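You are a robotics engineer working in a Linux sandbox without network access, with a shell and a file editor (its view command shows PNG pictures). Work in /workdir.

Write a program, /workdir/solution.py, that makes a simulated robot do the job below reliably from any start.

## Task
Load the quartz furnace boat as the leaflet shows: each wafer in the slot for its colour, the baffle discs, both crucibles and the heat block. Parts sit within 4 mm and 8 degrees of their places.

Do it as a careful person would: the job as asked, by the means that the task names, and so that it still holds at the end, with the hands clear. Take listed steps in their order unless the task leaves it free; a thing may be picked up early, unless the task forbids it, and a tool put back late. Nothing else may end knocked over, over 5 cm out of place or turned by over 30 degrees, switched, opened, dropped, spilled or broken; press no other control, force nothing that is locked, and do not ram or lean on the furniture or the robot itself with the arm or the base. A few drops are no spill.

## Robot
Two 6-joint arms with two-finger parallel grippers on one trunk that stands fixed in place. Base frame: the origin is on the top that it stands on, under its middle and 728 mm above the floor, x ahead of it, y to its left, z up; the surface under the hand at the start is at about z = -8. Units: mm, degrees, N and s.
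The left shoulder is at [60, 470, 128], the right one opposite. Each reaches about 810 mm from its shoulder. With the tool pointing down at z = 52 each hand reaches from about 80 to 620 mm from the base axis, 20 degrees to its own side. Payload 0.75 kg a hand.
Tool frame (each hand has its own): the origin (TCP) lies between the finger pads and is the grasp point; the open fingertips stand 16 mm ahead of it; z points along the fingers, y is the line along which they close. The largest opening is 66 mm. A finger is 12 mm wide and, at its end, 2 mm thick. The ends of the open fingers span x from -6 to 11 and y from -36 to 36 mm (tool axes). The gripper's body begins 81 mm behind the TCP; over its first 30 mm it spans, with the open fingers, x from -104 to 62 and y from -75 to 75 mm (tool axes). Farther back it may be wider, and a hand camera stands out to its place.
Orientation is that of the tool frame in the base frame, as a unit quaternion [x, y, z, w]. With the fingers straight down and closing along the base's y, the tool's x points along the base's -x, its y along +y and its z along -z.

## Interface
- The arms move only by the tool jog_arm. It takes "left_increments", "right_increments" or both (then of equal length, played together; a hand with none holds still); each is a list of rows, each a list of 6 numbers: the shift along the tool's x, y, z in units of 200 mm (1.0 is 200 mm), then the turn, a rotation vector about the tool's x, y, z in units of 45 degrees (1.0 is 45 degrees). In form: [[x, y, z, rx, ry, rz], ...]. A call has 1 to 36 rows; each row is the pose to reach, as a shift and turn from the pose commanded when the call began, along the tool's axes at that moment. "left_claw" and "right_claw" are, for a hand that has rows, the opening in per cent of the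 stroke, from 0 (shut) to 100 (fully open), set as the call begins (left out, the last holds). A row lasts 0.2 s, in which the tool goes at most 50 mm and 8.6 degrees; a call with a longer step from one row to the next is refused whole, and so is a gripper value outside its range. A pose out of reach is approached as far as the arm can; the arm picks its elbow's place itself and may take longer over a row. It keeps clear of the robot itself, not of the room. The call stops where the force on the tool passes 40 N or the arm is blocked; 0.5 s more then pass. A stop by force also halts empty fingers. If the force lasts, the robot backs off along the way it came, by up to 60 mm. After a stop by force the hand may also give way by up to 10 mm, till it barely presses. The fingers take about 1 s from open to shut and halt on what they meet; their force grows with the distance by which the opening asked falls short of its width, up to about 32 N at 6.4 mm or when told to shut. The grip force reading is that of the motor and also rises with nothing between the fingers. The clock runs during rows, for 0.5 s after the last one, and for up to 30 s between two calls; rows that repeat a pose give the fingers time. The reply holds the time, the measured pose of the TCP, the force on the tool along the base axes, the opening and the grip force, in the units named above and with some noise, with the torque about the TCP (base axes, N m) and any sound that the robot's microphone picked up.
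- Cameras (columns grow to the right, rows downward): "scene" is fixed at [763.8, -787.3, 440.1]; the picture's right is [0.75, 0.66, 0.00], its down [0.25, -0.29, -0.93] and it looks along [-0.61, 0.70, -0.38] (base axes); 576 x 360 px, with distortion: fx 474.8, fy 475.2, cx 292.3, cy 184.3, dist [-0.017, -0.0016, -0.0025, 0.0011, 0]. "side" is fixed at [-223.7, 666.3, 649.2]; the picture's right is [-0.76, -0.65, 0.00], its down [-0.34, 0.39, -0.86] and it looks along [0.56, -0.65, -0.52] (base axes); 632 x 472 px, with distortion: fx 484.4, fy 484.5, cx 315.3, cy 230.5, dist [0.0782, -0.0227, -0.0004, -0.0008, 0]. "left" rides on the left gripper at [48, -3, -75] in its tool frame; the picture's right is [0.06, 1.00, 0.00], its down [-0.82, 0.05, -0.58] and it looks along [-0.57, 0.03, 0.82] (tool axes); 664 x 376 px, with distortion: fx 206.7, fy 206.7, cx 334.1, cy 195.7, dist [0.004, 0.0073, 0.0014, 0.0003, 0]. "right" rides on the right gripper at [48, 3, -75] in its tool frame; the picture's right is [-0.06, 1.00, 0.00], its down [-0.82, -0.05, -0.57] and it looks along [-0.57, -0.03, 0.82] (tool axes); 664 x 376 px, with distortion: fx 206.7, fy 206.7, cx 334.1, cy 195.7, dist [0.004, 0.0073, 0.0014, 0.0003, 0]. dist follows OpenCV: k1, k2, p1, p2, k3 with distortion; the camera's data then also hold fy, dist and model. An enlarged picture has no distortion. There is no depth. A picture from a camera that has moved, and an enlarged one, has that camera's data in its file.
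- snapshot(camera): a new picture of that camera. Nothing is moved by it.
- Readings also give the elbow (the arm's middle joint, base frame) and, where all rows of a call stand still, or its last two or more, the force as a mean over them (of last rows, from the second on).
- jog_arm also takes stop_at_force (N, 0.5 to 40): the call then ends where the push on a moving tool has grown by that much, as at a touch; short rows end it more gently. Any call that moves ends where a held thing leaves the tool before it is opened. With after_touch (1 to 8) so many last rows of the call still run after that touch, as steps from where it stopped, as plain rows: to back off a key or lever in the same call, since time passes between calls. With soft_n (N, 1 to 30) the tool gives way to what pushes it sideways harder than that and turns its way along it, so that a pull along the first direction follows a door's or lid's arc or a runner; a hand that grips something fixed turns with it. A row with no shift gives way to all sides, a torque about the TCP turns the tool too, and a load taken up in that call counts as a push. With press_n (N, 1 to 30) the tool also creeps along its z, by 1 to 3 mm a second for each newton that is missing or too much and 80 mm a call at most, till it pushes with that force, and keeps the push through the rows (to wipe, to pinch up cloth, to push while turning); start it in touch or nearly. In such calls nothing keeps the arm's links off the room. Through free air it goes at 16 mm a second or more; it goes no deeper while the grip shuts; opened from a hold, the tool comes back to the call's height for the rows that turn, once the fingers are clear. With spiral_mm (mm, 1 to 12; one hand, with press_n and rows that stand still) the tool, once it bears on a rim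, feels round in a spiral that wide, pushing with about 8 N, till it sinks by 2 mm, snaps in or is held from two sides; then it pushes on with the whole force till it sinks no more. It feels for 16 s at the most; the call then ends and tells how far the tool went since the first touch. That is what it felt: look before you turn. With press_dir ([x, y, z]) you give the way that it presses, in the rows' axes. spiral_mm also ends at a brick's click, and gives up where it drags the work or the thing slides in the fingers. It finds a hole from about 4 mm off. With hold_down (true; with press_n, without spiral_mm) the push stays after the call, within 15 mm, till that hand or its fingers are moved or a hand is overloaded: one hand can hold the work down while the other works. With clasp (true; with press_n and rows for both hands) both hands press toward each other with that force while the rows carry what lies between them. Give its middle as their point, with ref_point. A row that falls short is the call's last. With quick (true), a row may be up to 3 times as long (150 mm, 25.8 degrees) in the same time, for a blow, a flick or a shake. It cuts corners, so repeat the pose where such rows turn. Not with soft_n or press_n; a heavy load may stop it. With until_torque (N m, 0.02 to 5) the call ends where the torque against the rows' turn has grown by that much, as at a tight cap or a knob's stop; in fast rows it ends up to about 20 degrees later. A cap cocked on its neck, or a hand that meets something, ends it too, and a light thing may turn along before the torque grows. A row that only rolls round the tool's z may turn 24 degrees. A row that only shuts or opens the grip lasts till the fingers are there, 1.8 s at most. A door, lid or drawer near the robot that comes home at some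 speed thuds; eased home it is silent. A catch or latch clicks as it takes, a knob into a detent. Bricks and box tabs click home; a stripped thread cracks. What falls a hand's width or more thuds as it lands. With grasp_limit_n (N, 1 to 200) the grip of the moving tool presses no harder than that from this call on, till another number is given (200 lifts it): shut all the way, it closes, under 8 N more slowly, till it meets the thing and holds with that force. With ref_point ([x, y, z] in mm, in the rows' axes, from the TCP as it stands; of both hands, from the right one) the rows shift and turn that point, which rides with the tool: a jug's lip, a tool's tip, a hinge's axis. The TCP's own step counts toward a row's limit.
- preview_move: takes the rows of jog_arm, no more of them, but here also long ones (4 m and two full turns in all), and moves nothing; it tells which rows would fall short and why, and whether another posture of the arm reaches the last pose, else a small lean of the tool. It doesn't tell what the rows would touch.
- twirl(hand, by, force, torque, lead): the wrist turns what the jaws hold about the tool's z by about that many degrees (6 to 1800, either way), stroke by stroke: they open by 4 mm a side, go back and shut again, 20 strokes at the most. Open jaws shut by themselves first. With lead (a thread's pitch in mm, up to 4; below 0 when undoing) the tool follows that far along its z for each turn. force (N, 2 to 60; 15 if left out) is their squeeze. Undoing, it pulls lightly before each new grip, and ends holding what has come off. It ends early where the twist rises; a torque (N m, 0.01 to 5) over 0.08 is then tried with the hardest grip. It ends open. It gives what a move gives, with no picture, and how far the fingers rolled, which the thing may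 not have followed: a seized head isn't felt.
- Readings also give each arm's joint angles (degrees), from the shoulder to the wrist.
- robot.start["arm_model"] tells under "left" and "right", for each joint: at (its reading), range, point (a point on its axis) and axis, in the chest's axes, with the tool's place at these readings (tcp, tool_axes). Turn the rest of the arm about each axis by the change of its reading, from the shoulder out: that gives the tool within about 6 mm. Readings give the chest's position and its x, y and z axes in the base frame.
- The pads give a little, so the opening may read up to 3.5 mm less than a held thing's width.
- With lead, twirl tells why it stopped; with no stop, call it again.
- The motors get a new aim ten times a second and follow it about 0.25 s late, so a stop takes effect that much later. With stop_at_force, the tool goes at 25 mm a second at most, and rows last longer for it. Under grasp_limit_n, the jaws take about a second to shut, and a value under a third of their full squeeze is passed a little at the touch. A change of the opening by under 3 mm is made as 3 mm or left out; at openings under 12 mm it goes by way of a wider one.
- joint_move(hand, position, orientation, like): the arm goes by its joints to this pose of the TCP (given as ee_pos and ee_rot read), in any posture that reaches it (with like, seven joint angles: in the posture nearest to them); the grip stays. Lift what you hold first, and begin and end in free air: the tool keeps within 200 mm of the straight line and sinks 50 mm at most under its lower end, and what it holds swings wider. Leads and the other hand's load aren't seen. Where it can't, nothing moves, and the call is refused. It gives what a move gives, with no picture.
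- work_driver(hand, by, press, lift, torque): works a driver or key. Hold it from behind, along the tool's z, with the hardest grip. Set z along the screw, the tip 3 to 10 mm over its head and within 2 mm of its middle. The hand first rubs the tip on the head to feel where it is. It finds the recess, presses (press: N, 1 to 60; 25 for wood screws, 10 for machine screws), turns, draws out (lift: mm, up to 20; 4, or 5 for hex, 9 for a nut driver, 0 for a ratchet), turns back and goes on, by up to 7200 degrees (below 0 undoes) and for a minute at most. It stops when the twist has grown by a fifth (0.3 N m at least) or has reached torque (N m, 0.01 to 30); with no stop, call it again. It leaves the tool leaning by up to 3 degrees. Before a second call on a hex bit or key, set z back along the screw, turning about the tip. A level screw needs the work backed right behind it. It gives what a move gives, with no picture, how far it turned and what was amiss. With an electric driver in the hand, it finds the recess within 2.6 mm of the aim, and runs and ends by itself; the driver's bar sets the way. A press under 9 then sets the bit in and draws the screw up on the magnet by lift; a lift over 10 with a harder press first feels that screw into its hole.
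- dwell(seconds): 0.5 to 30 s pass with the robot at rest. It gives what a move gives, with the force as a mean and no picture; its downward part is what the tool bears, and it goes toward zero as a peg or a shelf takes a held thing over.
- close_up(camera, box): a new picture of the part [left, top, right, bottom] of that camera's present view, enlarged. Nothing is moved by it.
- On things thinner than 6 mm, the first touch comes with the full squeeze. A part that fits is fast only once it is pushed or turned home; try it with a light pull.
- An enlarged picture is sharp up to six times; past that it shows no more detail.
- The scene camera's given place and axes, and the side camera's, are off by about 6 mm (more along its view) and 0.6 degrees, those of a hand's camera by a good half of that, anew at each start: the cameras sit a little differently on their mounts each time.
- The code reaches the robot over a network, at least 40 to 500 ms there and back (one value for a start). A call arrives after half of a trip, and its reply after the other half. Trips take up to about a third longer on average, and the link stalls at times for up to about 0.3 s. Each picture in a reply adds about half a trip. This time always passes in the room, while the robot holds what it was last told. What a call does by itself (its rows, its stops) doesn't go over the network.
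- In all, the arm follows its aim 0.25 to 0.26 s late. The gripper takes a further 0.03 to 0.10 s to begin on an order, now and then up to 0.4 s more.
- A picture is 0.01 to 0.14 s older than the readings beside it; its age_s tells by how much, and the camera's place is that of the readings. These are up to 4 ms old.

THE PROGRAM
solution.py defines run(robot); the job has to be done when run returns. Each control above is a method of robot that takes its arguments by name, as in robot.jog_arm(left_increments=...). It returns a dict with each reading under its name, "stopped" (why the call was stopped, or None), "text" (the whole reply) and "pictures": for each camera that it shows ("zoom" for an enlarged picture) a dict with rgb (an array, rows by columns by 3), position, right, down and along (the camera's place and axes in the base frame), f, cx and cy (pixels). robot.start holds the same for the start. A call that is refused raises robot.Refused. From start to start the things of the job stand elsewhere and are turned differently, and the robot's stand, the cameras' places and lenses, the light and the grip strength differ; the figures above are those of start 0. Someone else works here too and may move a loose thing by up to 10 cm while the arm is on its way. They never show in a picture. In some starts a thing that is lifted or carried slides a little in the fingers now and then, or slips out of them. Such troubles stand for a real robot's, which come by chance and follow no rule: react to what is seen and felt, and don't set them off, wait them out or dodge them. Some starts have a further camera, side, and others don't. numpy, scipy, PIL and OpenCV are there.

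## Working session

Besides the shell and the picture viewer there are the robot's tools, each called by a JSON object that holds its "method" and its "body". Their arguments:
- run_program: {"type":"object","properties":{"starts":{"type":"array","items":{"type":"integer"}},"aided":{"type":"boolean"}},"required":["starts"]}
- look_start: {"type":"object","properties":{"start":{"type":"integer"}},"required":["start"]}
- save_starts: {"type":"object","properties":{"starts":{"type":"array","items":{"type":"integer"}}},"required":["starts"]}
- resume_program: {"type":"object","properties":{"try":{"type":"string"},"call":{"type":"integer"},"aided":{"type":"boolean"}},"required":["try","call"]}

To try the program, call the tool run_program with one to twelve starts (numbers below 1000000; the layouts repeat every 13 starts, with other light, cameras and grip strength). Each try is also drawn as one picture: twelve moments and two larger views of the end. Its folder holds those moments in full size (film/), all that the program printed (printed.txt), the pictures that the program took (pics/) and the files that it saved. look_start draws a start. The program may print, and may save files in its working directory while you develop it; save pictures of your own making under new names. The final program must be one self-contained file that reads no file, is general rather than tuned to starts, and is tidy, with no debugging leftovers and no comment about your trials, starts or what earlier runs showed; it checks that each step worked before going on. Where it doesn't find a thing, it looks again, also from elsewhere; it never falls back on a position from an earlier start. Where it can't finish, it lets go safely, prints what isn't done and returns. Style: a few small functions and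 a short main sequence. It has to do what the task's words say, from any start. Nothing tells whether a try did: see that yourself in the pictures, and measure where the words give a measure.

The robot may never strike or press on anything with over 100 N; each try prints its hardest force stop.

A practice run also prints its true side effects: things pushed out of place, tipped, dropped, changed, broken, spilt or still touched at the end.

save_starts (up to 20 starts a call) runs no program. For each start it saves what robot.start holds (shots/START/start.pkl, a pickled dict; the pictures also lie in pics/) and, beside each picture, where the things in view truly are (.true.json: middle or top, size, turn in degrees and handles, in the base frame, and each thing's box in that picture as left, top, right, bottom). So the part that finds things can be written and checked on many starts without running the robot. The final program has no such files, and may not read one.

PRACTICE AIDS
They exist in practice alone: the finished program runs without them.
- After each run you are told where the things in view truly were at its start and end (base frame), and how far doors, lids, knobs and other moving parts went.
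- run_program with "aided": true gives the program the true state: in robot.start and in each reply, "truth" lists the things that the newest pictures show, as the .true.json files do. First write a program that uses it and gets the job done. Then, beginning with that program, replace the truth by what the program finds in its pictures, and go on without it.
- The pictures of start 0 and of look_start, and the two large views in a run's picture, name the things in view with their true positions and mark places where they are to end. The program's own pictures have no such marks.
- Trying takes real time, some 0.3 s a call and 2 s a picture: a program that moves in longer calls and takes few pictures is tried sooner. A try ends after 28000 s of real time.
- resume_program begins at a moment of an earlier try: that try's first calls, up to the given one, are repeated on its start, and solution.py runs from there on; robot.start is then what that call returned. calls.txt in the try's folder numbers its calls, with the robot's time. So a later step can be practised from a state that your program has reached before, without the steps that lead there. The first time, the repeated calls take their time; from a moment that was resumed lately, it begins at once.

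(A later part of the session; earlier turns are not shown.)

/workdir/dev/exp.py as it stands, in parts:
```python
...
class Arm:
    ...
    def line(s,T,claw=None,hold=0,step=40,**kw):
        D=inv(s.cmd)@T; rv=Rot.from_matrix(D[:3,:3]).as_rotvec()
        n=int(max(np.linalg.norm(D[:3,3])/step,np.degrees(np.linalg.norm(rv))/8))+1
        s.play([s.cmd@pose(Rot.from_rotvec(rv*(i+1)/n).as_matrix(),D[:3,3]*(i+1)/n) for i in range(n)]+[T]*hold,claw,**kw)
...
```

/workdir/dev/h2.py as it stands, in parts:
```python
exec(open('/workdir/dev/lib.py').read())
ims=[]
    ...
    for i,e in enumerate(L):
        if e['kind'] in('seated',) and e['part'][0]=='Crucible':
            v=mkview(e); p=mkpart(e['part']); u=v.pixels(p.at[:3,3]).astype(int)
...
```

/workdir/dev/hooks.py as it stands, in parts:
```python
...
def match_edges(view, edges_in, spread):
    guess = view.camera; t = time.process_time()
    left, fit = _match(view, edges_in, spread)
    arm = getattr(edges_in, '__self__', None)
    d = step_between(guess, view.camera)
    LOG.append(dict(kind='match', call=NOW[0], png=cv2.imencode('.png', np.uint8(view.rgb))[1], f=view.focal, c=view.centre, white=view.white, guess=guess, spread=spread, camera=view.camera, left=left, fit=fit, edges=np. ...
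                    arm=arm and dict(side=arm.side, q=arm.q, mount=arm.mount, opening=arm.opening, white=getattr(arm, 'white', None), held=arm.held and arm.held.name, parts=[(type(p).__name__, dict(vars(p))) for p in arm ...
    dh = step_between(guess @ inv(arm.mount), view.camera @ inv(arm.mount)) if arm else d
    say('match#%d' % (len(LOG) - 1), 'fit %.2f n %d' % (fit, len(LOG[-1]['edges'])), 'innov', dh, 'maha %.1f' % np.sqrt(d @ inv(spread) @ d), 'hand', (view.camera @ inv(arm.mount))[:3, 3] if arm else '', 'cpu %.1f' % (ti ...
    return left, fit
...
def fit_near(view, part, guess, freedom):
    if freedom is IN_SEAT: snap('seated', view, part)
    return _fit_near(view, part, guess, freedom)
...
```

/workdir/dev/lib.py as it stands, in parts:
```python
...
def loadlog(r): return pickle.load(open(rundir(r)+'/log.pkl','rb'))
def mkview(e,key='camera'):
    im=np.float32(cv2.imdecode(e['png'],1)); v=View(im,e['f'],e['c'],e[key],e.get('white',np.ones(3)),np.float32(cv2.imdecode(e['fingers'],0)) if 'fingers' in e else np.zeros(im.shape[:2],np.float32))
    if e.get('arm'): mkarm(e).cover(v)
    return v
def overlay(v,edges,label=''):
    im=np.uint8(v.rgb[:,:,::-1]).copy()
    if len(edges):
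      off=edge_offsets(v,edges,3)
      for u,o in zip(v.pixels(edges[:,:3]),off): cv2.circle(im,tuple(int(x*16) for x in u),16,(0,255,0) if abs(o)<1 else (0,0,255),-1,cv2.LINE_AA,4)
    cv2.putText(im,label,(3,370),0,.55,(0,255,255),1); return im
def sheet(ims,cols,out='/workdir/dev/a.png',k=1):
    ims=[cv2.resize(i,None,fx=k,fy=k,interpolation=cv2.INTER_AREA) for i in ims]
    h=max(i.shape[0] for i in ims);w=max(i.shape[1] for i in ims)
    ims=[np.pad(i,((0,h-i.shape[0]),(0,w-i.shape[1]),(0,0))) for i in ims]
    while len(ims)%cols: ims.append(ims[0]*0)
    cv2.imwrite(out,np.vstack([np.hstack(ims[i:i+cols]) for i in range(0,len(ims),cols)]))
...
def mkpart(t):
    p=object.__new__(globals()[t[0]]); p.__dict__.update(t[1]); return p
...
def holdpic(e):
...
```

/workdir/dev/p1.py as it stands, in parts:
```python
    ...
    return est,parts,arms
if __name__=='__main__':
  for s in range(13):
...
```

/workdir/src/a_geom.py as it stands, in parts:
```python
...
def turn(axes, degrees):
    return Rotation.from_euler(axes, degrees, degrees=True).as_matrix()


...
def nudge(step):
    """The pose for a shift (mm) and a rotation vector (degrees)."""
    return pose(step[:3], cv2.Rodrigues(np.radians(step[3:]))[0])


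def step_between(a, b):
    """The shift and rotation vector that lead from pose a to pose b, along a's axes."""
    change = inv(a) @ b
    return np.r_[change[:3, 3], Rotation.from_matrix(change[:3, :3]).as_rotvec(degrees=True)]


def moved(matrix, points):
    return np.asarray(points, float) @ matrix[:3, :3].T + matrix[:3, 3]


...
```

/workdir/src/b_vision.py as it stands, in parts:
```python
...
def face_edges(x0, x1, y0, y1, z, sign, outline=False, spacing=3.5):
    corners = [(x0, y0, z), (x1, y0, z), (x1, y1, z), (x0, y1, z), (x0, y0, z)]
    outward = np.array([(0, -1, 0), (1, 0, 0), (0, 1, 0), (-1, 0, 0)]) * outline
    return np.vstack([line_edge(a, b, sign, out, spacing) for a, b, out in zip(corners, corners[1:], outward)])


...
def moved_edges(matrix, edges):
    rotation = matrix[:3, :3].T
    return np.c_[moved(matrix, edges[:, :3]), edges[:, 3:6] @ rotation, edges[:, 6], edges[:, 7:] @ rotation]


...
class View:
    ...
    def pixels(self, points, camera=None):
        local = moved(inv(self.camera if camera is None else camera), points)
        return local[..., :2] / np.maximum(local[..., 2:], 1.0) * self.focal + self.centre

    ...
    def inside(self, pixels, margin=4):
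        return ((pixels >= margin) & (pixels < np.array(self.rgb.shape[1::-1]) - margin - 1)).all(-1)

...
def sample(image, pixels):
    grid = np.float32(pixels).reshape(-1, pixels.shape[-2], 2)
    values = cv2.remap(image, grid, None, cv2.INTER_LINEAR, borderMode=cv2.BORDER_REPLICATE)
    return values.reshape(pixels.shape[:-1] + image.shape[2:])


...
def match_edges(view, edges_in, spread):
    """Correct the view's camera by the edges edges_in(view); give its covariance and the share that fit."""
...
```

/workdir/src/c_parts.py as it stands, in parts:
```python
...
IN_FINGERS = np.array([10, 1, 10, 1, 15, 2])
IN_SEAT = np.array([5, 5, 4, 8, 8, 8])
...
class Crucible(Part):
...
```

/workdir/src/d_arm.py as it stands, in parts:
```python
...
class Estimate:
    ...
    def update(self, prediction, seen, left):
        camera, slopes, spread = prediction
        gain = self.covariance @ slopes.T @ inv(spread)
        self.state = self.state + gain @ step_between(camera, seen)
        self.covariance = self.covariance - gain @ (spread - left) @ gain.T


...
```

View /workdir/dev/a.png

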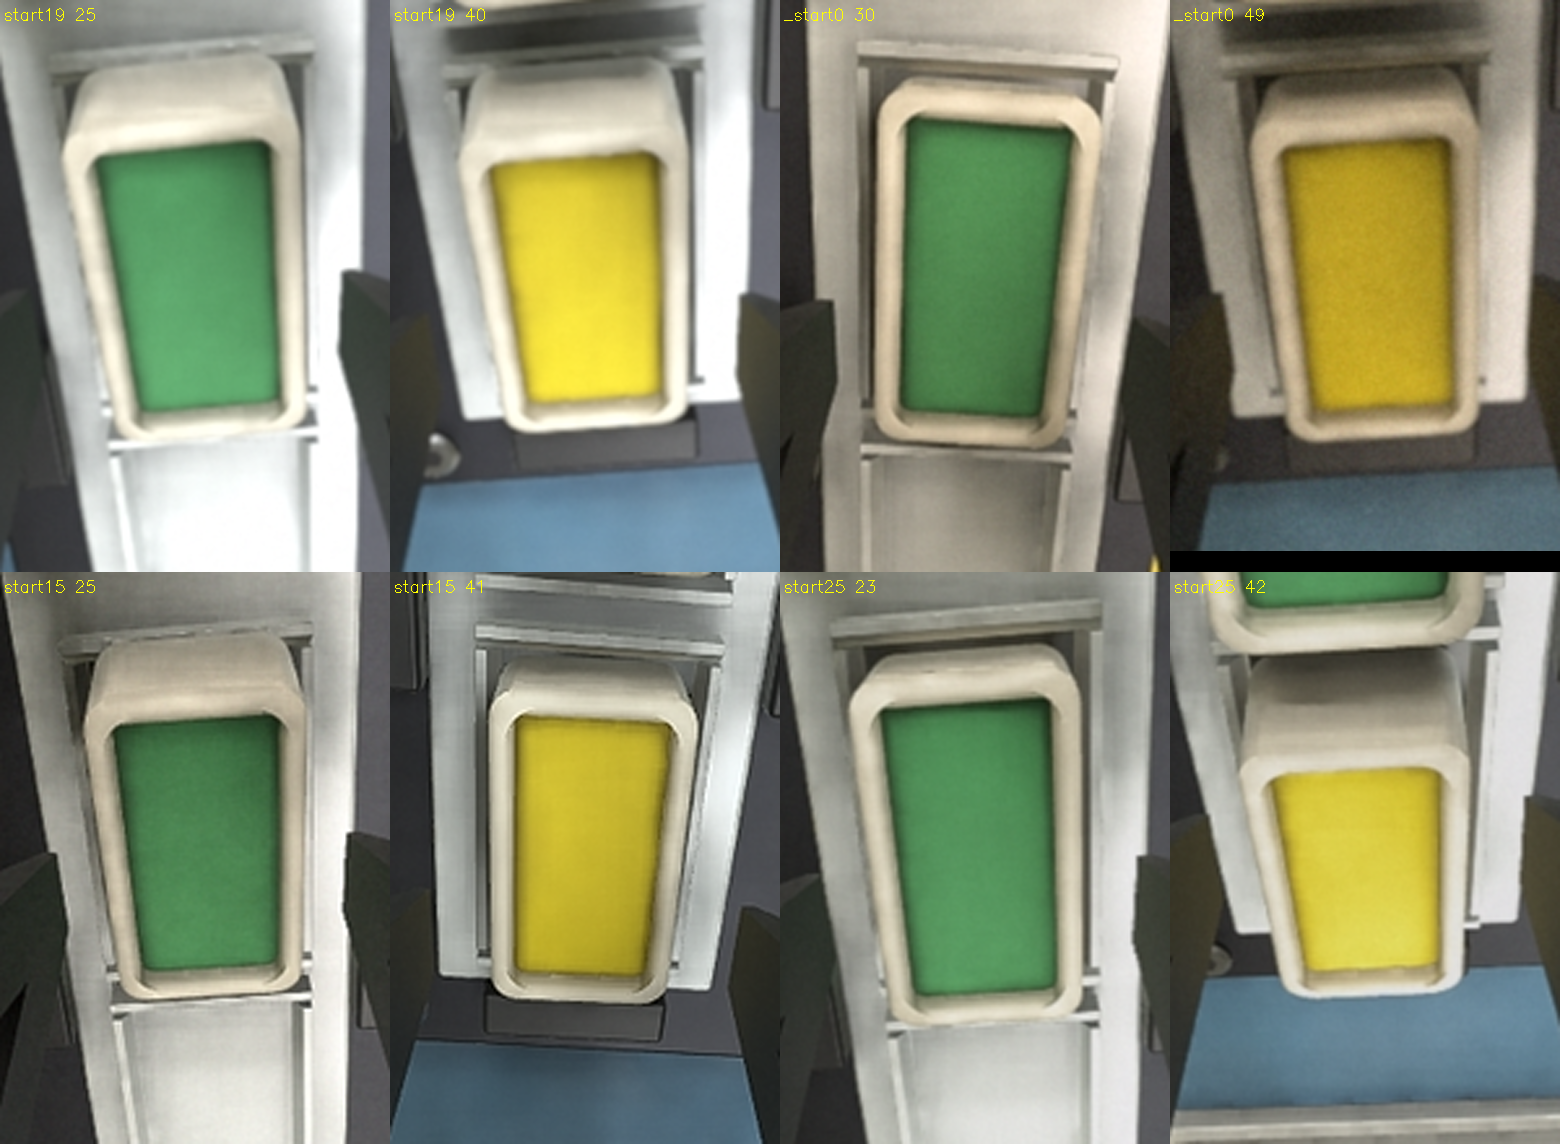

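```bash
cd /workdir && cat > dev/h3.py <<'E'
exec(open('/workdir/dev/lib.py').read())
P=dict(a=21.8,b=12.9,top=11.,ab=21.8,bot=-11.,ia=19.3,ib=10.1,d=4.5)
def rim(at,eye,P):
    eye=moved(inv(at),eye); half=np.array([P['ia'],P['ib']]); r=half*[(1,1),(-1,-1)]
    (x1,y1),(x0,y0)=np.clip(r+(r-eye[:2])*P['d']/(eye[2]-P['top']),-half,half)
    powder=face_edges(x0,x1,y0,y1,P['top']-P['d'],-1,spacing=1.2)
    powder=powder[(abs(powder[:,:2])<(16,7)).any(1)]
    wall=face_edges(-21.8,21.8,-12.9,12.9,P['top'],1,outline=True,spacing=1.2)
    wall=wall[(abs(wall[:,:2])<(17,8)).any(1)]
    low=((eye-wall[:,:3])*wall[:,7:]).sum(1)>0
    wall[:,0]*=np.where(low,P['ab'],P['a'])/21.8; wall[:,1]*=P['b']/12.9; wall[low,2]=P['bot']
    return moved_edges(at,np.vstack([powder,wall]))
def vis(v,e):
    u=v.pixels(e[:,:3]); return e[v.inside(u)&(sample(cv2.dilate(v.fingers,np.ones((3,3))),u)==0)]
def refine(v,at,free):
    sl=np.array([step_between(v.camera,at@nudge(s/100)@inv(at)@v.camera) for s in np.diag(free)])*100
    t=replace(v); left,fit=match_edges(t,lambda t:vis(t,rim(at,t.eye,P)),sl.T@sl)
    return v.camera@inv(t.camera)@at,fit
def true_of(e):
    T=e['truth']; name=e['part'][1]['name'].split()[0]
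    b=[t for t in T if 'boat' in t['name']]; c=[t for t in T if name in t['name']]
    if not b or not c: return None
    b=b[0];c=c[0]; p=turn('z',-b['yaw'])@(np.array(c['centre'])-b['centre'])+[0,0,23]
    return p,c['tilt']
if __name__=='__main__':
  ims=[]
  for r in sys.argv[1:]:
    for i,e in enumerate(loadlog(r)):
        if e['kind'] in('seated','hold') and e['part'][0]=='Crucible':
            v=mkview(e); p=mkpart(e['part']); at0=fit_near(v,p,p.at,IN_SEAT)
            at,fit=refine(v,at0,np.array([3,3,4,3,5,3.]))
            tr=true_of(e)
            if tr is None: continue
            print(r[-7:],i,e['kind'][:4],'fit %.2f'%fit,'mask',(at0[:3,3]-tr[0])[1:],'edge',(at[:3,3]-tr[0]),'rot',step_between(p.seat,at)[3:],'true',tr[0]-p.seat[:3,3],tr[1])
            if e['kind']=='seated':
                u=v.pixels(p.at[:3,3]).astype(int)
                ims.append(cv2.resize(overlay(v,vis(v,rim(at,v.eye,P)))[max(u[1]-100,0):u[1]+120,u[0]-75:u[0]+75],None,fx=2.6,fy=2.6))
  sheet(ims[:8],4)
E
python3 dev/h3.py 013_start19 013_start0 013_start15 013_start25
```

```text
start19 13 hold fit 0.77 mask [109.65  -4.22] edge [104.73 107.56  -0.06] rot [ 0.19  1.12 -0.13] true [-106.17 -110.44   99.  ] 2
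start19 15 hold fit 0.68 mask [109.25  -3.54] edge [108.4  106.15   5.23] rot [ 0.63  1.17 -0.29] true [-108.06 -108.34   19.  ] 3
start19 17 hold fit 0.74 mask [107.39  -2.5 ] edge [106.98 104.59   5.17] rot [ 1.44  0.78 -0.06] true [-106.06 -108.45   15.  ] 3
start19 19 hold fit 0.73 mask [109.78  -2.32] edge [108.3  106.88   5.43] rot [ 1.42  0.34 -0.08] true [-108.11 -109.34   14.  ] 2
start19 21 hold fit 0.72 mask [109.8   -2.57] edge [108.   106.91   5.21] rot [1.86 0.63 0.32] true [-108.11 -109.34   17.  ] 2
start19 23 hold fit 0.73 mask [108.29  -3.18] edge [107.35 108.22   0.63] rot [ 0.62 -4.9   0.06] true [-107.06 -108.39    5.  ] 2
start19 25 seat fit 0.79 mask [109.97  -4.22] edge [107.95 107.92   0.19] rot [1.96 6.86 0.84] true [-108.11 -109.34    3.  ] 8
start19 28 hold fit 0.70 mask [-71.37  -1.23] edge [ 56.74 -71.68  -0.88] rot [ 3.28 -4.66 61.26] true [   6.45 -100.25   14.  ] 0
start19 32 hold fit 0.77 mask [165.74  -2.69] edge [162.15 163.81   0.71] rot [0.1  1.08 0.29] true [-163.2  -165.46    7.  ] 3
start19 34 hold fit 0.77 mask [165.05  -3.56] edge [163.44 162.45   0.65] rot [0.39 0.38 0.01] true [-163.14 -164.46   18.  ] 2
start19 36 hold fit 0.80 mask [164.42  -2.95] edge [162.93 161.94   1.17] rot [ 0.2   0.75 -0.06] true [-163.14 -164.46   14.  ] 2
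start19 38 hold fit 0.71 mask [164.56  -2.99] edge [163.12 163.72   1.37] rot [ 0.53 -4.79 -0.37] true [-163.14 -164.46    5.  ] 2
start19 40 seat fit 0.74 mask [164.61  -4.17] edge [163.25 162.85  -1.77] rot [ 0.88  6.99 -0.07] true [-163.14 -164.46    3.  ] 8
_start0 14 hold fit 0.66 mask [480.06  -4.  ] edge [ 59.92 482.18   0.88] rot [0.88 0.12 7.89] true [-269.55 -321.72   17.  ] 0
_start0 16 hold fit 0.88 mask [105.06  -5.13] edge [113.47 103.58  -0.82] rot [  -5.33    1.38 -179.21] true [-108.9 -105.2  100. ] 3
_start0 18 hold fit 0.83 mask [114.09  -4.38] edge [107.19 112.64  -0.13] rot [  -4.38   -1.06 -179.4 ] true [-110.18 -113.16   19.  ] 3
_start0 20 hold fit 0.61 mask [110.6   -3.43] edge [106.97 108.58   5.12] rot [  0.07   1.92 179.65] true [-108.11 -111.23   17.  ] 1
_start0 22 hold fit 0.60 mask [108.44  -3.35] edge [107.86 106.62   4.67] rot [  2.7   10.44 179.64] true [-107.07 -110.26   19.  ] 2
_start0 24 hold fit 0.68 mask [111.68  -3.46] edge [108.05 109.52   5.54] rot [  -0.36   -2.6  -179.85] true [-109.11 -111.19   16.  ] 1
_start0 26 hold fit 0.67 mask [111.77  -4.18] edge [107.53 109.77   4.64] rot [  -1.86   -1.87 -179.95] true [-109.11 -111.19   17.  ] 2
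_start0 28 hold fit 0.82 mask [110.67  -3.38] edge [108.68 109.36   0.17] rot [  -3.01   -0.34 -179.86] true [-109.07 -110.19    3.  ] 2
_start0 30 seat fit 0.91 mask [111.21  -3.1 ] edge [110.63 110.46  -0.42] rot [ 2.09  0.8  -0.73] true [-111.07 -110.12    0.  ] 0
_start0 33 hold fit 0.76 mask [-115.1    -1.94] edge [ 122.5  -113.76   -0.29] rot [0.6  2.31 2.02] true [ -4.88 -47.76  15.  ] 1
_start0 35 hold fit 0.72 mask [163.02  -3.39] edge [163.72 162.52   0.82] rot [   6.2    -0.77 -179.45] true [-162.08 -165.34   99.  ] 2
_start0 37 hold fit 0.80 mask [169.05  -2.71] edge [159.43 166.98   0.88] rot [  1.19   0.26 179.85] true [-163.25 -170.31   11.  ] 1
_start0 39 hold fit 0.78 mask [167.98  -2.18] edge [164.14 166.2    0.88] rot [   0.15   -1.49 -179.89] true [-165.14 -167.24   14.  ] 1
_start0 41 hold fit 0.74 mask [166.73  -2.29] edge [163.73 165.08   0.6 ] rot [  0.44   1.11 179.81] true [-164.14 -167.27   12.  ] 2
_start0 43 hold fit 0.74 mask [165.53  -1.98] edge [163.82 163.91   0.78] rot [ -0.42   0.81 179.93] true [-164.11 -166.27   16.  ] 1
_start0 45 hold fit 0.78 mask [165.48  -2.48] edge [164.16 165.48   0.8 ] rot [   8.18   -2.26 -179.57] true [-164.11 -166.27    6.  ] 2
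_start0 47 hold fit 0.71 mask [168.26  -1.83] edge [164.97 163.83   3.57] rot [  9.88   0.11 179.17] true [-166.14 -167.2     1.  ] 3
_start0 49 seat fit 0.59 mask [168.17  -2.03] edge [165.78 169.31  -1.5 ] rot [-0.76 -8.04  0.79] true [-166.14 -167.2     0.  ] 0
start15 11 hold fit 0.75 mask [203.72  -2.88] edge [-215.05  202.4    -0.38] rot [ 0.92 -0.06  0.18] true [   7. -318.   15.] 0
start15 13 hold fit 0.78 mask [110.02  -2.68] edge [108.3  108.4    0.59] rot [-0.21  0.49 -0.1 ] true [-108. -110.  100.] 1
start15 15 hold fit 0.67 mask [109.79  -2.95] edge [106.22 108.03   1.14] rot [-2.14  1.56 -0.47] true [-107. -111.   19.] 2
start15 17 hold fit 0.73 mask [109.47  -2.06] edge [108.52 107.91   1.33] rot [-0.99  1.33 -0.2 ] true [-108. -110.   13.] 2
start15 19 hold fit 0.72 mask [111.18  -2.41] edge [108.37 109.64   0.78] rot [-1.95  1.1  -0.1 ] true [-109. -111.   15.] 2
start15 21 hold fit 0.55 mask [111.42  -2.58] edge [108.43 109.55   1.79] rot [-1.47  0.71 -0.16] true [-109. -111.   16.] 1
start15 23 hold fit 0.72 mask [110.79  -2.81] edge [107.04 109.02   0.44] rot [ 0.24  1.73 -0.31] true [-108. -111.    5.] 3
start15 25 seat fit 0.72 mask [110.77  -4.13] edge [107.88 109.57  -2.89] rot [-0.86  7.12 -0.47] true [-108. -111.    3.] 8
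start15 31 hold fit 0.59 mask [73.8  -1.11] edge [349.14  74.23   1.1 ] rot [ 2.87 -5.28 35.23] true [-213.  -28.   13.] 1
start15 33 hold fit 0.61 mask [165.37   0.84] edge [166.88 166.31   2.01] rot [-0.46 -4.39  1.15] true [-166. -165.   89.] 1
start15 35 hold fit 0.74 mask [165.68  -1.46] edge [161.98 163.48   4.96] rot [-4.23 -1.14 -0.7 ] true [-163. -167.   13.] 1
start15 37 hold fit 0.82 mask [165.47  -1.36] edge [164.35 164.43   0.6 ] rot [-1.33 -0.71 -0.25] true [-164. -166.   14.] 1
start15 39 hold fit 0.76 mask [165.36  -2.38] edge [166.08 164.08   0.15] rot [-0.18 -0.51  0.14] true [-165. -165.    4.] 1
start15 41 seat fit 0.69 mask [166.74  -0.19] edge [166.36 167.57   0.65] rot [-0.45 -6.29  1.22] true [-166. -166.    0.] 0
start25 11 hold fit 0.83 mask [71.88 -1.87] edge [-175.83   70.92   -0.04] rot [ -0.77   0.09 -38.66] true [  52.84 -233.94   16.  ] 0
start25 13 hold fit 0.85 mask [108.15  -3.65] edge [105.61 106.19   0.36] rot [ 0.4   1.5  -0.15] true [-106.02 -110.15   98.  ] 2
start25 15 hold fit 0.73 mask [107.15  -3.15] edge [108.92 105.28   0.99] rot [ 0.74  2.88 -0.78] true [-106.98 -108.13   15.  ] 3
start25 17 hold fit 0.71 mask [111.2   -3.31] edge [108.62 109.12   0.96] rot [-0.82  2.1  -0.81] true [-109.02 -110.1    17.  ] 2
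start25 19 hold fit 0.73 mask [109.95  -3.76] edge [107.98 108.     0.44] rot [-0.64  2.65 -0.86] true [-108.02 -110.11   17.  ] 3
start25 21 hold fit 0.80 mask [111.27  -3.57] edge [109.81 109.59   0.18] rot [ 0.27  2.2  -0.65] true [-110.02 -110.08    3.  ] 3
start25 23 seat fit 0.82 mask [112.18  -3.02] edge [111.46 110.96  -0.39] rot [-1.68  0.51  0.07] true [-111.02 -110.06    0.  ] 0
start25 26 hold fit 0.74 mask [22.93 -0.9 ] edge [253.9   22.53  -1.04] rot [ -0.74   0.16 -55.84] true [-138.01  -50.57   12.  ] 1
start25 28 hold fit 0.66 mask [165.65  -1.35] edge [161.52 163.45   0.56] rot [0.72 0.52 0.1 ] true [-162.05 -167.17   90.  ] 3
start25 30 hold fit 0.70 mask [165.87  -1.17] edge [163.38 164.06   0.78] rot [ 0.9  -1.49 -0.13] true [-163.03 -166.15   14.  ] 1
start25 32 hold fit 0.69 mask [166.62  -0.26] edge [165.53 166.12   0.3 ] rot [ 0.79 -1.62  0.19] true [-166.03 -166.1    12.  ] 1
start25 34 hold fit 0.69 mask [163.89  -0.21] edge [161.78 163.69  -0.86] rot [-0.15 -0.   -0.03] true [-162.03 -166.17   15.  ] 1
start25 36 hold fit 0.69 mask [165.53  -1.13] edge [165.68 164.47   0.19] rot [ 0.53 -1.77  0.45] true [-165.01 -165.12   13.  ] 1
start25 38 hold fit 0.68 mask [167.08  -0.54] edge [165.19 166.7   -0.74] rot [-0.84 -0.96 -0.06] true [-165.03 -166.12   16.  ] 0
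start25 40 hold fit 0.80 mask [165.72  -1.09] edge [165.58 163.09   0.18] rot [0.03 0.7  0.07] true [-165.01 -165.12    4.  ] 1
start25 42 seat fit 0.72 mask [166.83   0.37] edge [166.3  164.51   1.04] rot [1.32 0.86 0.85] true [-166.03 -166.1     0.  ] 0
```

View /workdir/dev/a.png

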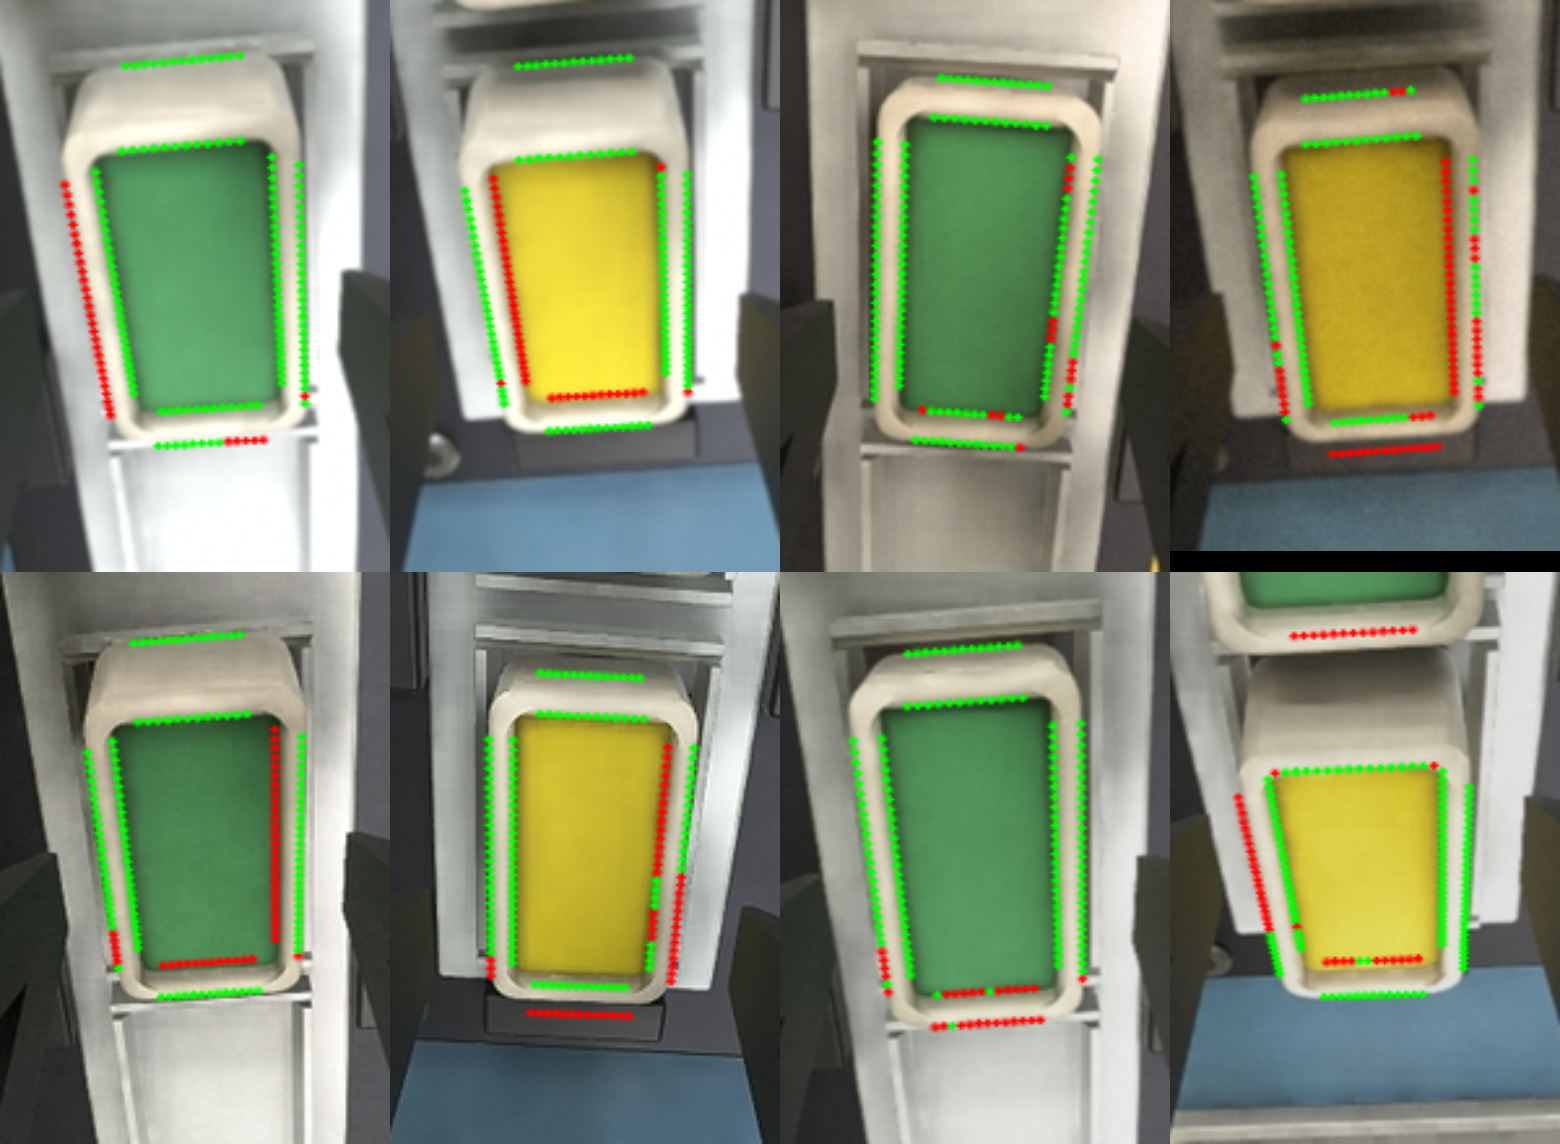

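```bash
cd /workdir && sed -i "s/turn('z',-b\['yaw'\])/turn('z',-((b['yaw']+45)%90-45))/" dev/h3.py && cat > dev/h4.py <<'E'
__name__='x'
exec(open('/workdir/dev/h3.py').read())
# average colour profiles across each edge for level crucibles of known height
import collections
rows=[];ims=[]
for r in ['013_start0','013_start1','013_start15','013_start19','013_start24','013_start25']:
    for i,e in enumerate(loadlog(r)):
        if e['kind']=='seated' and e['part'][0]=='Crucible':
            tr=true_of(e)
            if tr is None or tr[1]>1: continue
            v=mkview(e); p=mkpart(e['part']); at=fit_near(v,p,p.seat,np.array([5,5,.01,.01,.01,8]))
            if at is None: print('none');continue
            eye=moved(inv(at),v.eye)
            if eye[0]<0: at=at@nudge(np.array([0,0,0,0,0,180.])); eye=moved(inv(at),v.eye)
            x,y=np.mgrid[34:-28:-.125,-20:20:.125]
            im=np.uint8(sample(v.rgb,v.pixels(moved(at,np.dstack([x,y,0*x+11]))))[:,:,::-1]).copy()
            for xx in range(-25,35,5): cv2.line(im,(150,int((34-xx)*8)),(170,int((34-xx)*8)),(0,0,255),1)
            for yy in range(-15,20,5): cv2.line(im,(int((20+yy)*8),260),(int((20+yy)*8),280),(0,0,255),1)
            cv2.putText(im,f"{r[-7:]} eye {eye.round()}",(3,12),0,.45,(0,255,255),1); ims.append(im)
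sheet(ims,5)
E
python3 dev/h4.py
```

```text
(no output)
```

View /workdir/dev/a.png

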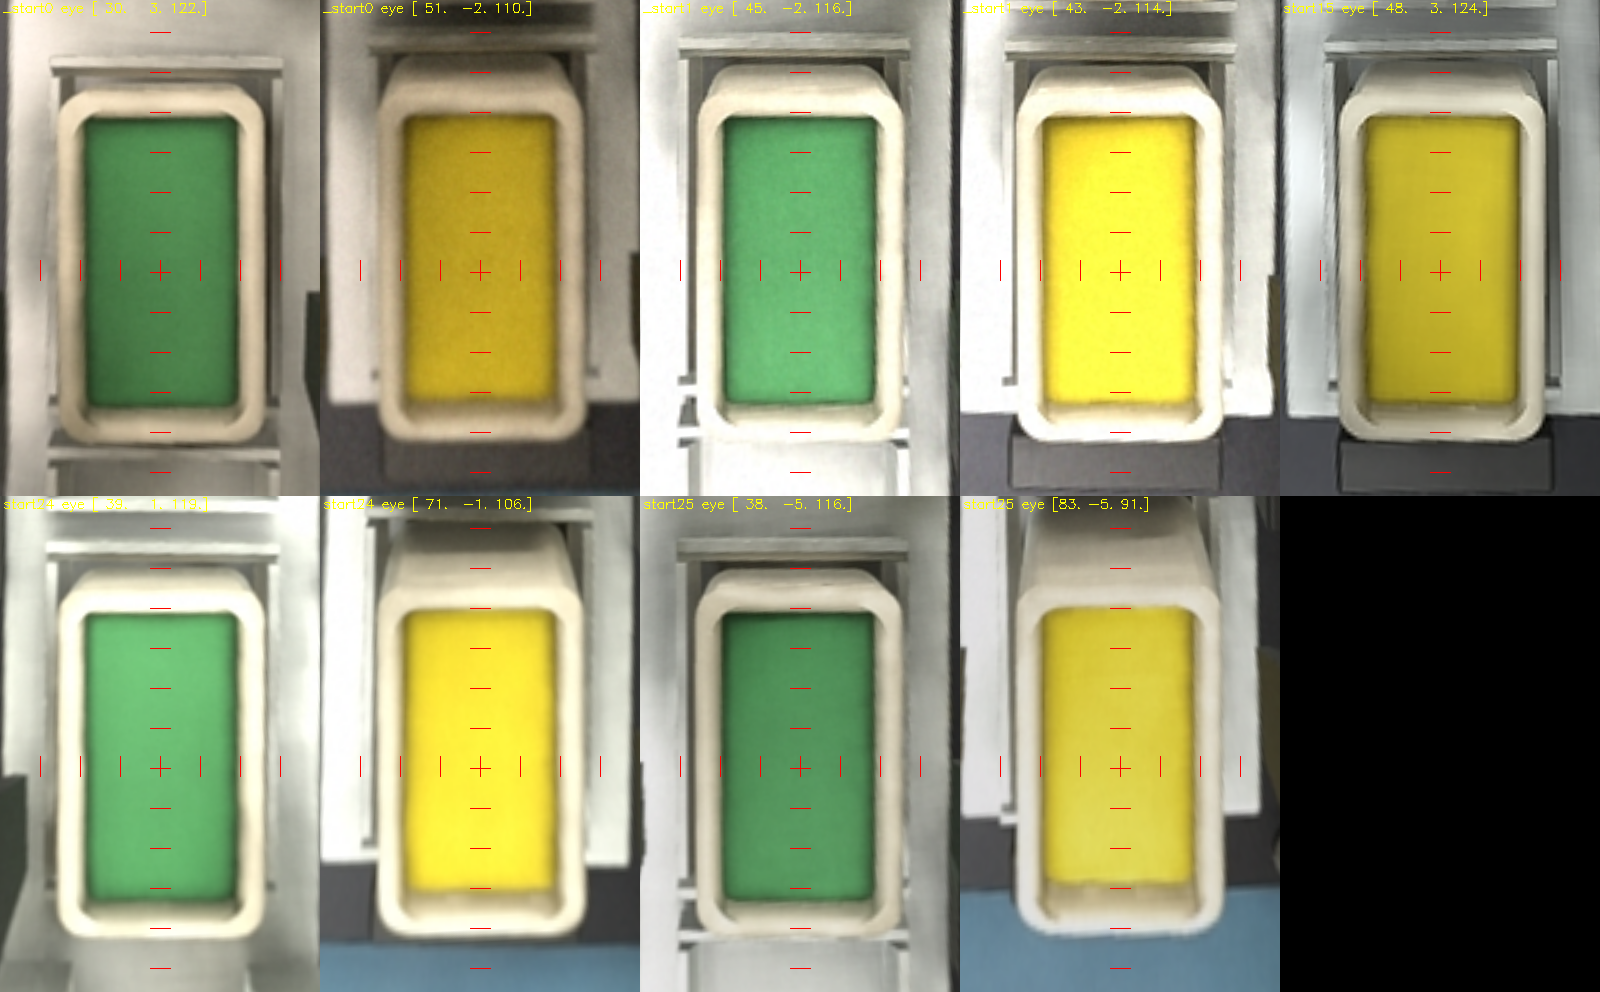

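```bash
cd /workdir && cat > dev/h5.py <<'E'
__name__='x'
exec(open('/workdir/dev/h3.py').read())
P.update(ia=18.7,ib=9.8,d=2.8,a=22,b=13,ab=22,bot=-6.5)
def patch(self,eye):
    half, depth = np.array([18.7, 9.8]), 2.8
    rim = half * [(1, 1), (1, -1), (-1, 1), (-1, -1)]
    shown = np.clip(rim + (rim - eye[:2]) * depth / max(eye[2] - self.height, 10), -half, half)
    return np.c_[shown, np.full(4, self.height - depth)]
Crucible.patch=patch
search_camera=lambda *a:None
_rim=rim
def sel(mode):
    def f(at,eye,P):
        e=_rim(at,eye,P); l=moved(inv(at),e[:,:3])
        return e[e[:,6]<0] if mode=='A' else e[l[:,2]>0] if mode=='B' else e
    return f
res={k:[] for k in 'MABC'}
for r in ['013_start0','013_start1','013_start15','013_start19','013_start24','013_start25']:
    for i,e in enumerate(loadlog(r)):
        if e['kind'] in('seated','hold') and e['part'][0]=='Crucible':
            v=mkview(e); p=mkpart(e['part']); tr=true_of(e)
            if tr is None or norm((p.at-p.seat)[:3,3])>40: continue
            at0=fit_near(v,p,p.at,IN_SEAT)
            for m in res:
                rim=sel(m)
                at,fit=(at0,1) if m=='M' else refine(v,at0,np.array([3,3,4,1,6,3.]))
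                res[m].append([*(at[:3,3]-tr[0])[1:],np.degrees(np.arcsin(at[1,2])),fit,tr[1],e['kind']=='seated',p.name[0]=='s',int(r[9:])])
for m,a in res.items():
    a=np.array(a); print(m)
    for s in (0,1):
        b=a[a[:,6]==s]; print('  yellow' if s else '  green ',b[:,:4].mean(0),b[:,:4].std(0),abs(b[:,:2]).max(0),'minfit %.2f'%b[:,3].min(),' z by start',np.array([b[b[:,7]==k,1].mean() for k in np.unique(b[:,7])]))
    b=a[a[:,5]==1]; print('  seated pitch',b[:,2],'\n  true',b[:,4],'\n  dz',b[:,1])
E
python3 dev/h5.py
```

```text
M
  green  [ 0.46 -2.89  0.77  1.  ] [1.01 0.98 1.47 0.  ] [2.24 5.88] minfit 1.00  z by start [-2.84 -2.41 -2.45 -2.81 -3.84 -2.74]
  yellow [ 0.76 -1.65  0.78  1.  ] [0.79 0.82 1.16 0.  ] [2.47 3.45] minfit 1.00  z by start [-1.79 -1.66 -1.13 -2.83 -1.85 -0.84]
  seated pitch [ 0.53 -0.89 -0.01  0.13  6.12 -0.48  5.67  5.89 -0.16 -0.17 -0.88 -0.53] 
  true [0. 0. 0. 0. 8. 0. 8. 8. 0. 0. 0. 0.] 
  dz [-1.94 -1.26 -1.71 -0.3  -3.3  -0.74 -3.46 -3.45 -1.3  -1.07 -2.03  0.58]
A
  green  [-0.38  1.58  1.22  0.97] [1.19 0.9  3.03 0.03] [2.34 3.93] minfit 0.90  z by start [1.15 0.66 1.81 1.46 2.73 1.38]
  yellow [-1.43  1.95  1.08  0.92] [0.69 1.28 2.13 0.06] [2.63 5.09] minfit 0.81  z by start [2.3  1.11 3.94 2.09 2.03 0.9 ]
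  seated pitch [ 1.55 -3.15 -0.01 -1.49  9.33  2.82  8.2   8.88 -0.75 -2.65  0.2  -0.68] 
  true [0. 0. 0. 0. 8. 0. 8. 8. 0. 0. 0. 0.] 
  dz [2.41 3.94 2.08 2.54 3.93 5.09 2.19 3.69 2.64 4.38 1.69 2.48]
B
  green  [-0.31  0.49  1.07  0.68] [0.83 1.23 2.22 0.06] [1.92 3.46] minfit 0.52  z by start [0.51 0.04 0.56 0.76 0.24 0.86]
  yellow [-0.95  0.45  1.47  0.67] [0.85 1.01 1.66 0.07] [2.46 2.24] minfit 0.48  z by start [ 1.28  0.12  0.46  0.67  0.05 -0.07]
  seated pitch [-1.89  0.16 -0.73 -1.55  5.11 -1.8   4.51  5.78  2.09 -1.93 -2.42 -1.19] 
  true [0. 0. 0. 0. 8. 0. 8. 8. 0. 0. 0. 0.] 
  dz [-0.92  0.74 -0.58 -0.98 -3.46 -1.43 -2.06 -2.24 -1.42 -1.72 -0.43 -0.95]
C
  green  [-0.62  0.11  1.79  0.7 ] [0.6  1.48 1.6  0.07] [1.66 3.54] minfit 0.54  z by start [ 0.37  0.28  0.46  1.35 -1.96  0.6 ]
  yellow [-0.67  0.24  0.94  0.69] [0.82 0.84 1.39 0.09] [1.69 2.28] minfit 0.44  z by start [ 0.66  0.17  0.51  0.15  0.34 -0.27]
  seated pitch [-0.56 -1.25 -0.13 -0.04  5.06 -0.46  7.92  5.56  0.44 -2.   -0.21 -1.49] 
  true [0. 0. 0. 0. 8. 0. 8. 8. 0. 0. 0. 0.] 
  dz [-0.57  0.32 -0.22 -0.   -3.4  -0.52  1.76 -2.28 -0.5  -1.74 -0.62 -1.32]
```

```bash
cd /workdir && cat > dev/h6.py <<'E'
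__name__='x'
exec(open('/workdir/dev/h3.py').read())
E=[(r,e) for r in ['013_start0','013_start1','013_start15','013_start19','013_start24','013_start25'] for e in loadlog(r) if e['kind'] in('seated','hold')]
def ev(cls):
    a=[]
    for r,e in E:
        if e['part'][0]!=cls: continue
        v=mkview(e); p=mkpart(e['part']); tr=true_of(e)
        if tr is None or norm((p.at-p.seat)[:3,3])>40: continue
        at=fit_near(v,p,p.at,IN_SEAT if e['kind']=='seated' else IN_FINGERS)
        if at is None: print('none',r);continue
        a.append([*(at[:3,3]-tr[0]),np.degrees(np.arcsin(at[1,2] if cls=='Crucible' else at[2,1])),tr[1],e['kind']=='seated',p.name[0]=='s',int(r[9:])])
    a=np.array(a)
    for st in (0,1):
      for s in np.unique(a[:,6]):
        b=a[(a[:,6]==s)&(a[:,5]==st)]; print(' ',st,s,b[:,:4].mean(0),b[:,:4].std(0),' z by start',np.array([b[b[:,7]==k,2].mean() for k in np.unique(b[:,7])]))
    print('  seated pitch',a[a[:,5]==1,3])
for H in [(18.3,9.55),(18.4,9.4),(18.2,9.65)]:
    def patch(self,eye):
        half, depth = np.array(H), 2.8
        rim = half * [(1, 1), (1, -1), (-1, 1), (-1, -1)]
        shown = np.clip(rim + (rim - eye[:2]) * depth / max(eye[2] - self.height, 10), -half, half)
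        return np.c_[shown, np.full(4, self.height - depth)]
    Crucible.patch=patch; print(H); ev('Crucible')
print('block'); ev('Block')
sheet([holdpic(e) for r,e in E if e['part'][0]=='Block'][::3][:12],3,k=.8)
E
python3 dev/h6.py
```

```text
(18.3, 9.55)
  0 0.0 [ 0.09 -0.15 -0.73  0.8 ] [0.56 0.63 0.94 1.19]  z by start [-0.62 -0.51  0.02 -0.7  -1.63 -0.74]
  0 1.0 [-0.05 -0.53  0.12  1.  ] [0.77 0.72 0.61 0.63]  z by start [ 0.2  -0.07  1.07 -0.7  -0.27  0.42]
  1 0.0 [ 0.08  0.04 -0.8   1.4 ] [0.5  0.75 1.13 2.83]  z by start [ 0.11  0.15 -1.48 -3.01 -0.08 -0.49]
  1 1.0 [ 0.21  0.03 -0.59  0.48] [0.72 0.72 0.98 2.61]  z by start [-0.79 -0.23  0.78 -2.49 -0.42 -0.38]
  seated pitch [-0.46 -1.41 -0.88 -1.02  5.25 -0.61  5.37  6.23  0.54 -0.22 -1.44 -0.11]
(18.4, 9.4)
  0 0.0 [ 0.08 -0.51  0.06  1.69] [0.57 0.66 1.03 2.03]  z by start [ 0.3   0.44  1.11 -0.06 -1.28  0.16]
  0 1.0 [-0.07 -1.23  1.    2.04] [0.78 0.76 0.59 0.6 ]  z by start [1.11 0.85 2.03 0.25 0.61 1.17]
  1 0.0 [ 0.09 -0.19 -0.27  2.21] [0.51 0.86 1.29 3.16]  z by start [ 0.76  0.9  -1.97 -2.18  0.65  0.2 ]
  1 1.0 [ 0.2  -0.49  0.19  1.31] [0.73 0.71 0.95 2.57]  z by start [-0.03  0.5   1.55 -1.63  0.38  0.35]
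  seated pitch [ 0.74 -0.46  0.16  0.04  6.98  0.38  6.27  7.02 -0.58  0.48 -0.32  0.42]
(18.2, 9.65)
  0 0.0 [ 0.1   0.05 -1.23  0.12] [0.55 0.68 0.98 0.84]  z by start [-1.16 -1.08 -0.63 -0.84 -2.21 -1.29]
  0 1.0 [-0.03 -0.08 -0.42  0.18] [0.77 0.73 0.62 0.69]  z by start [-0.37 -0.4   0.36 -1.31 -0.84 -0.07]
  1 0.0 [ 0.07  0.2  -1.17  0.79] [0.48 0.73 1.21 2.95]  z by start [-0.24 -0.29 -2.02 -3.53 -0.5  -0.47]
  1 1.0 [ 0.22  0.35 -0.94 -0.4 ] [0.72 0.71 0.75 2.24]  z by start [-1.25 -0.66  0.31 -2.23 -0.93 -0.85]
  seated pitch [-1.42 -2.2  -1.73 -1.88  4.5  -1.44  4.62  4.44  1.45 -0.79 -2.69 -0.55]
block
  0 0.0 [ 0.58 -0.44 -2.84  0.07] [0.85 0.53 0.58 0.23]  z by start [-2.32 -3.38 -3.24 -2.76 -2.92]
  1 0.0 [ 0.53 -0.47 -0.91 -0.04] [0.68 0.34 0.82 0.97]  z by start [-1.98 -0.12 -1.15  0.18 -1.47]
  seated pitch [-1.86  0.51 -0.2   0.81  0.56]
```

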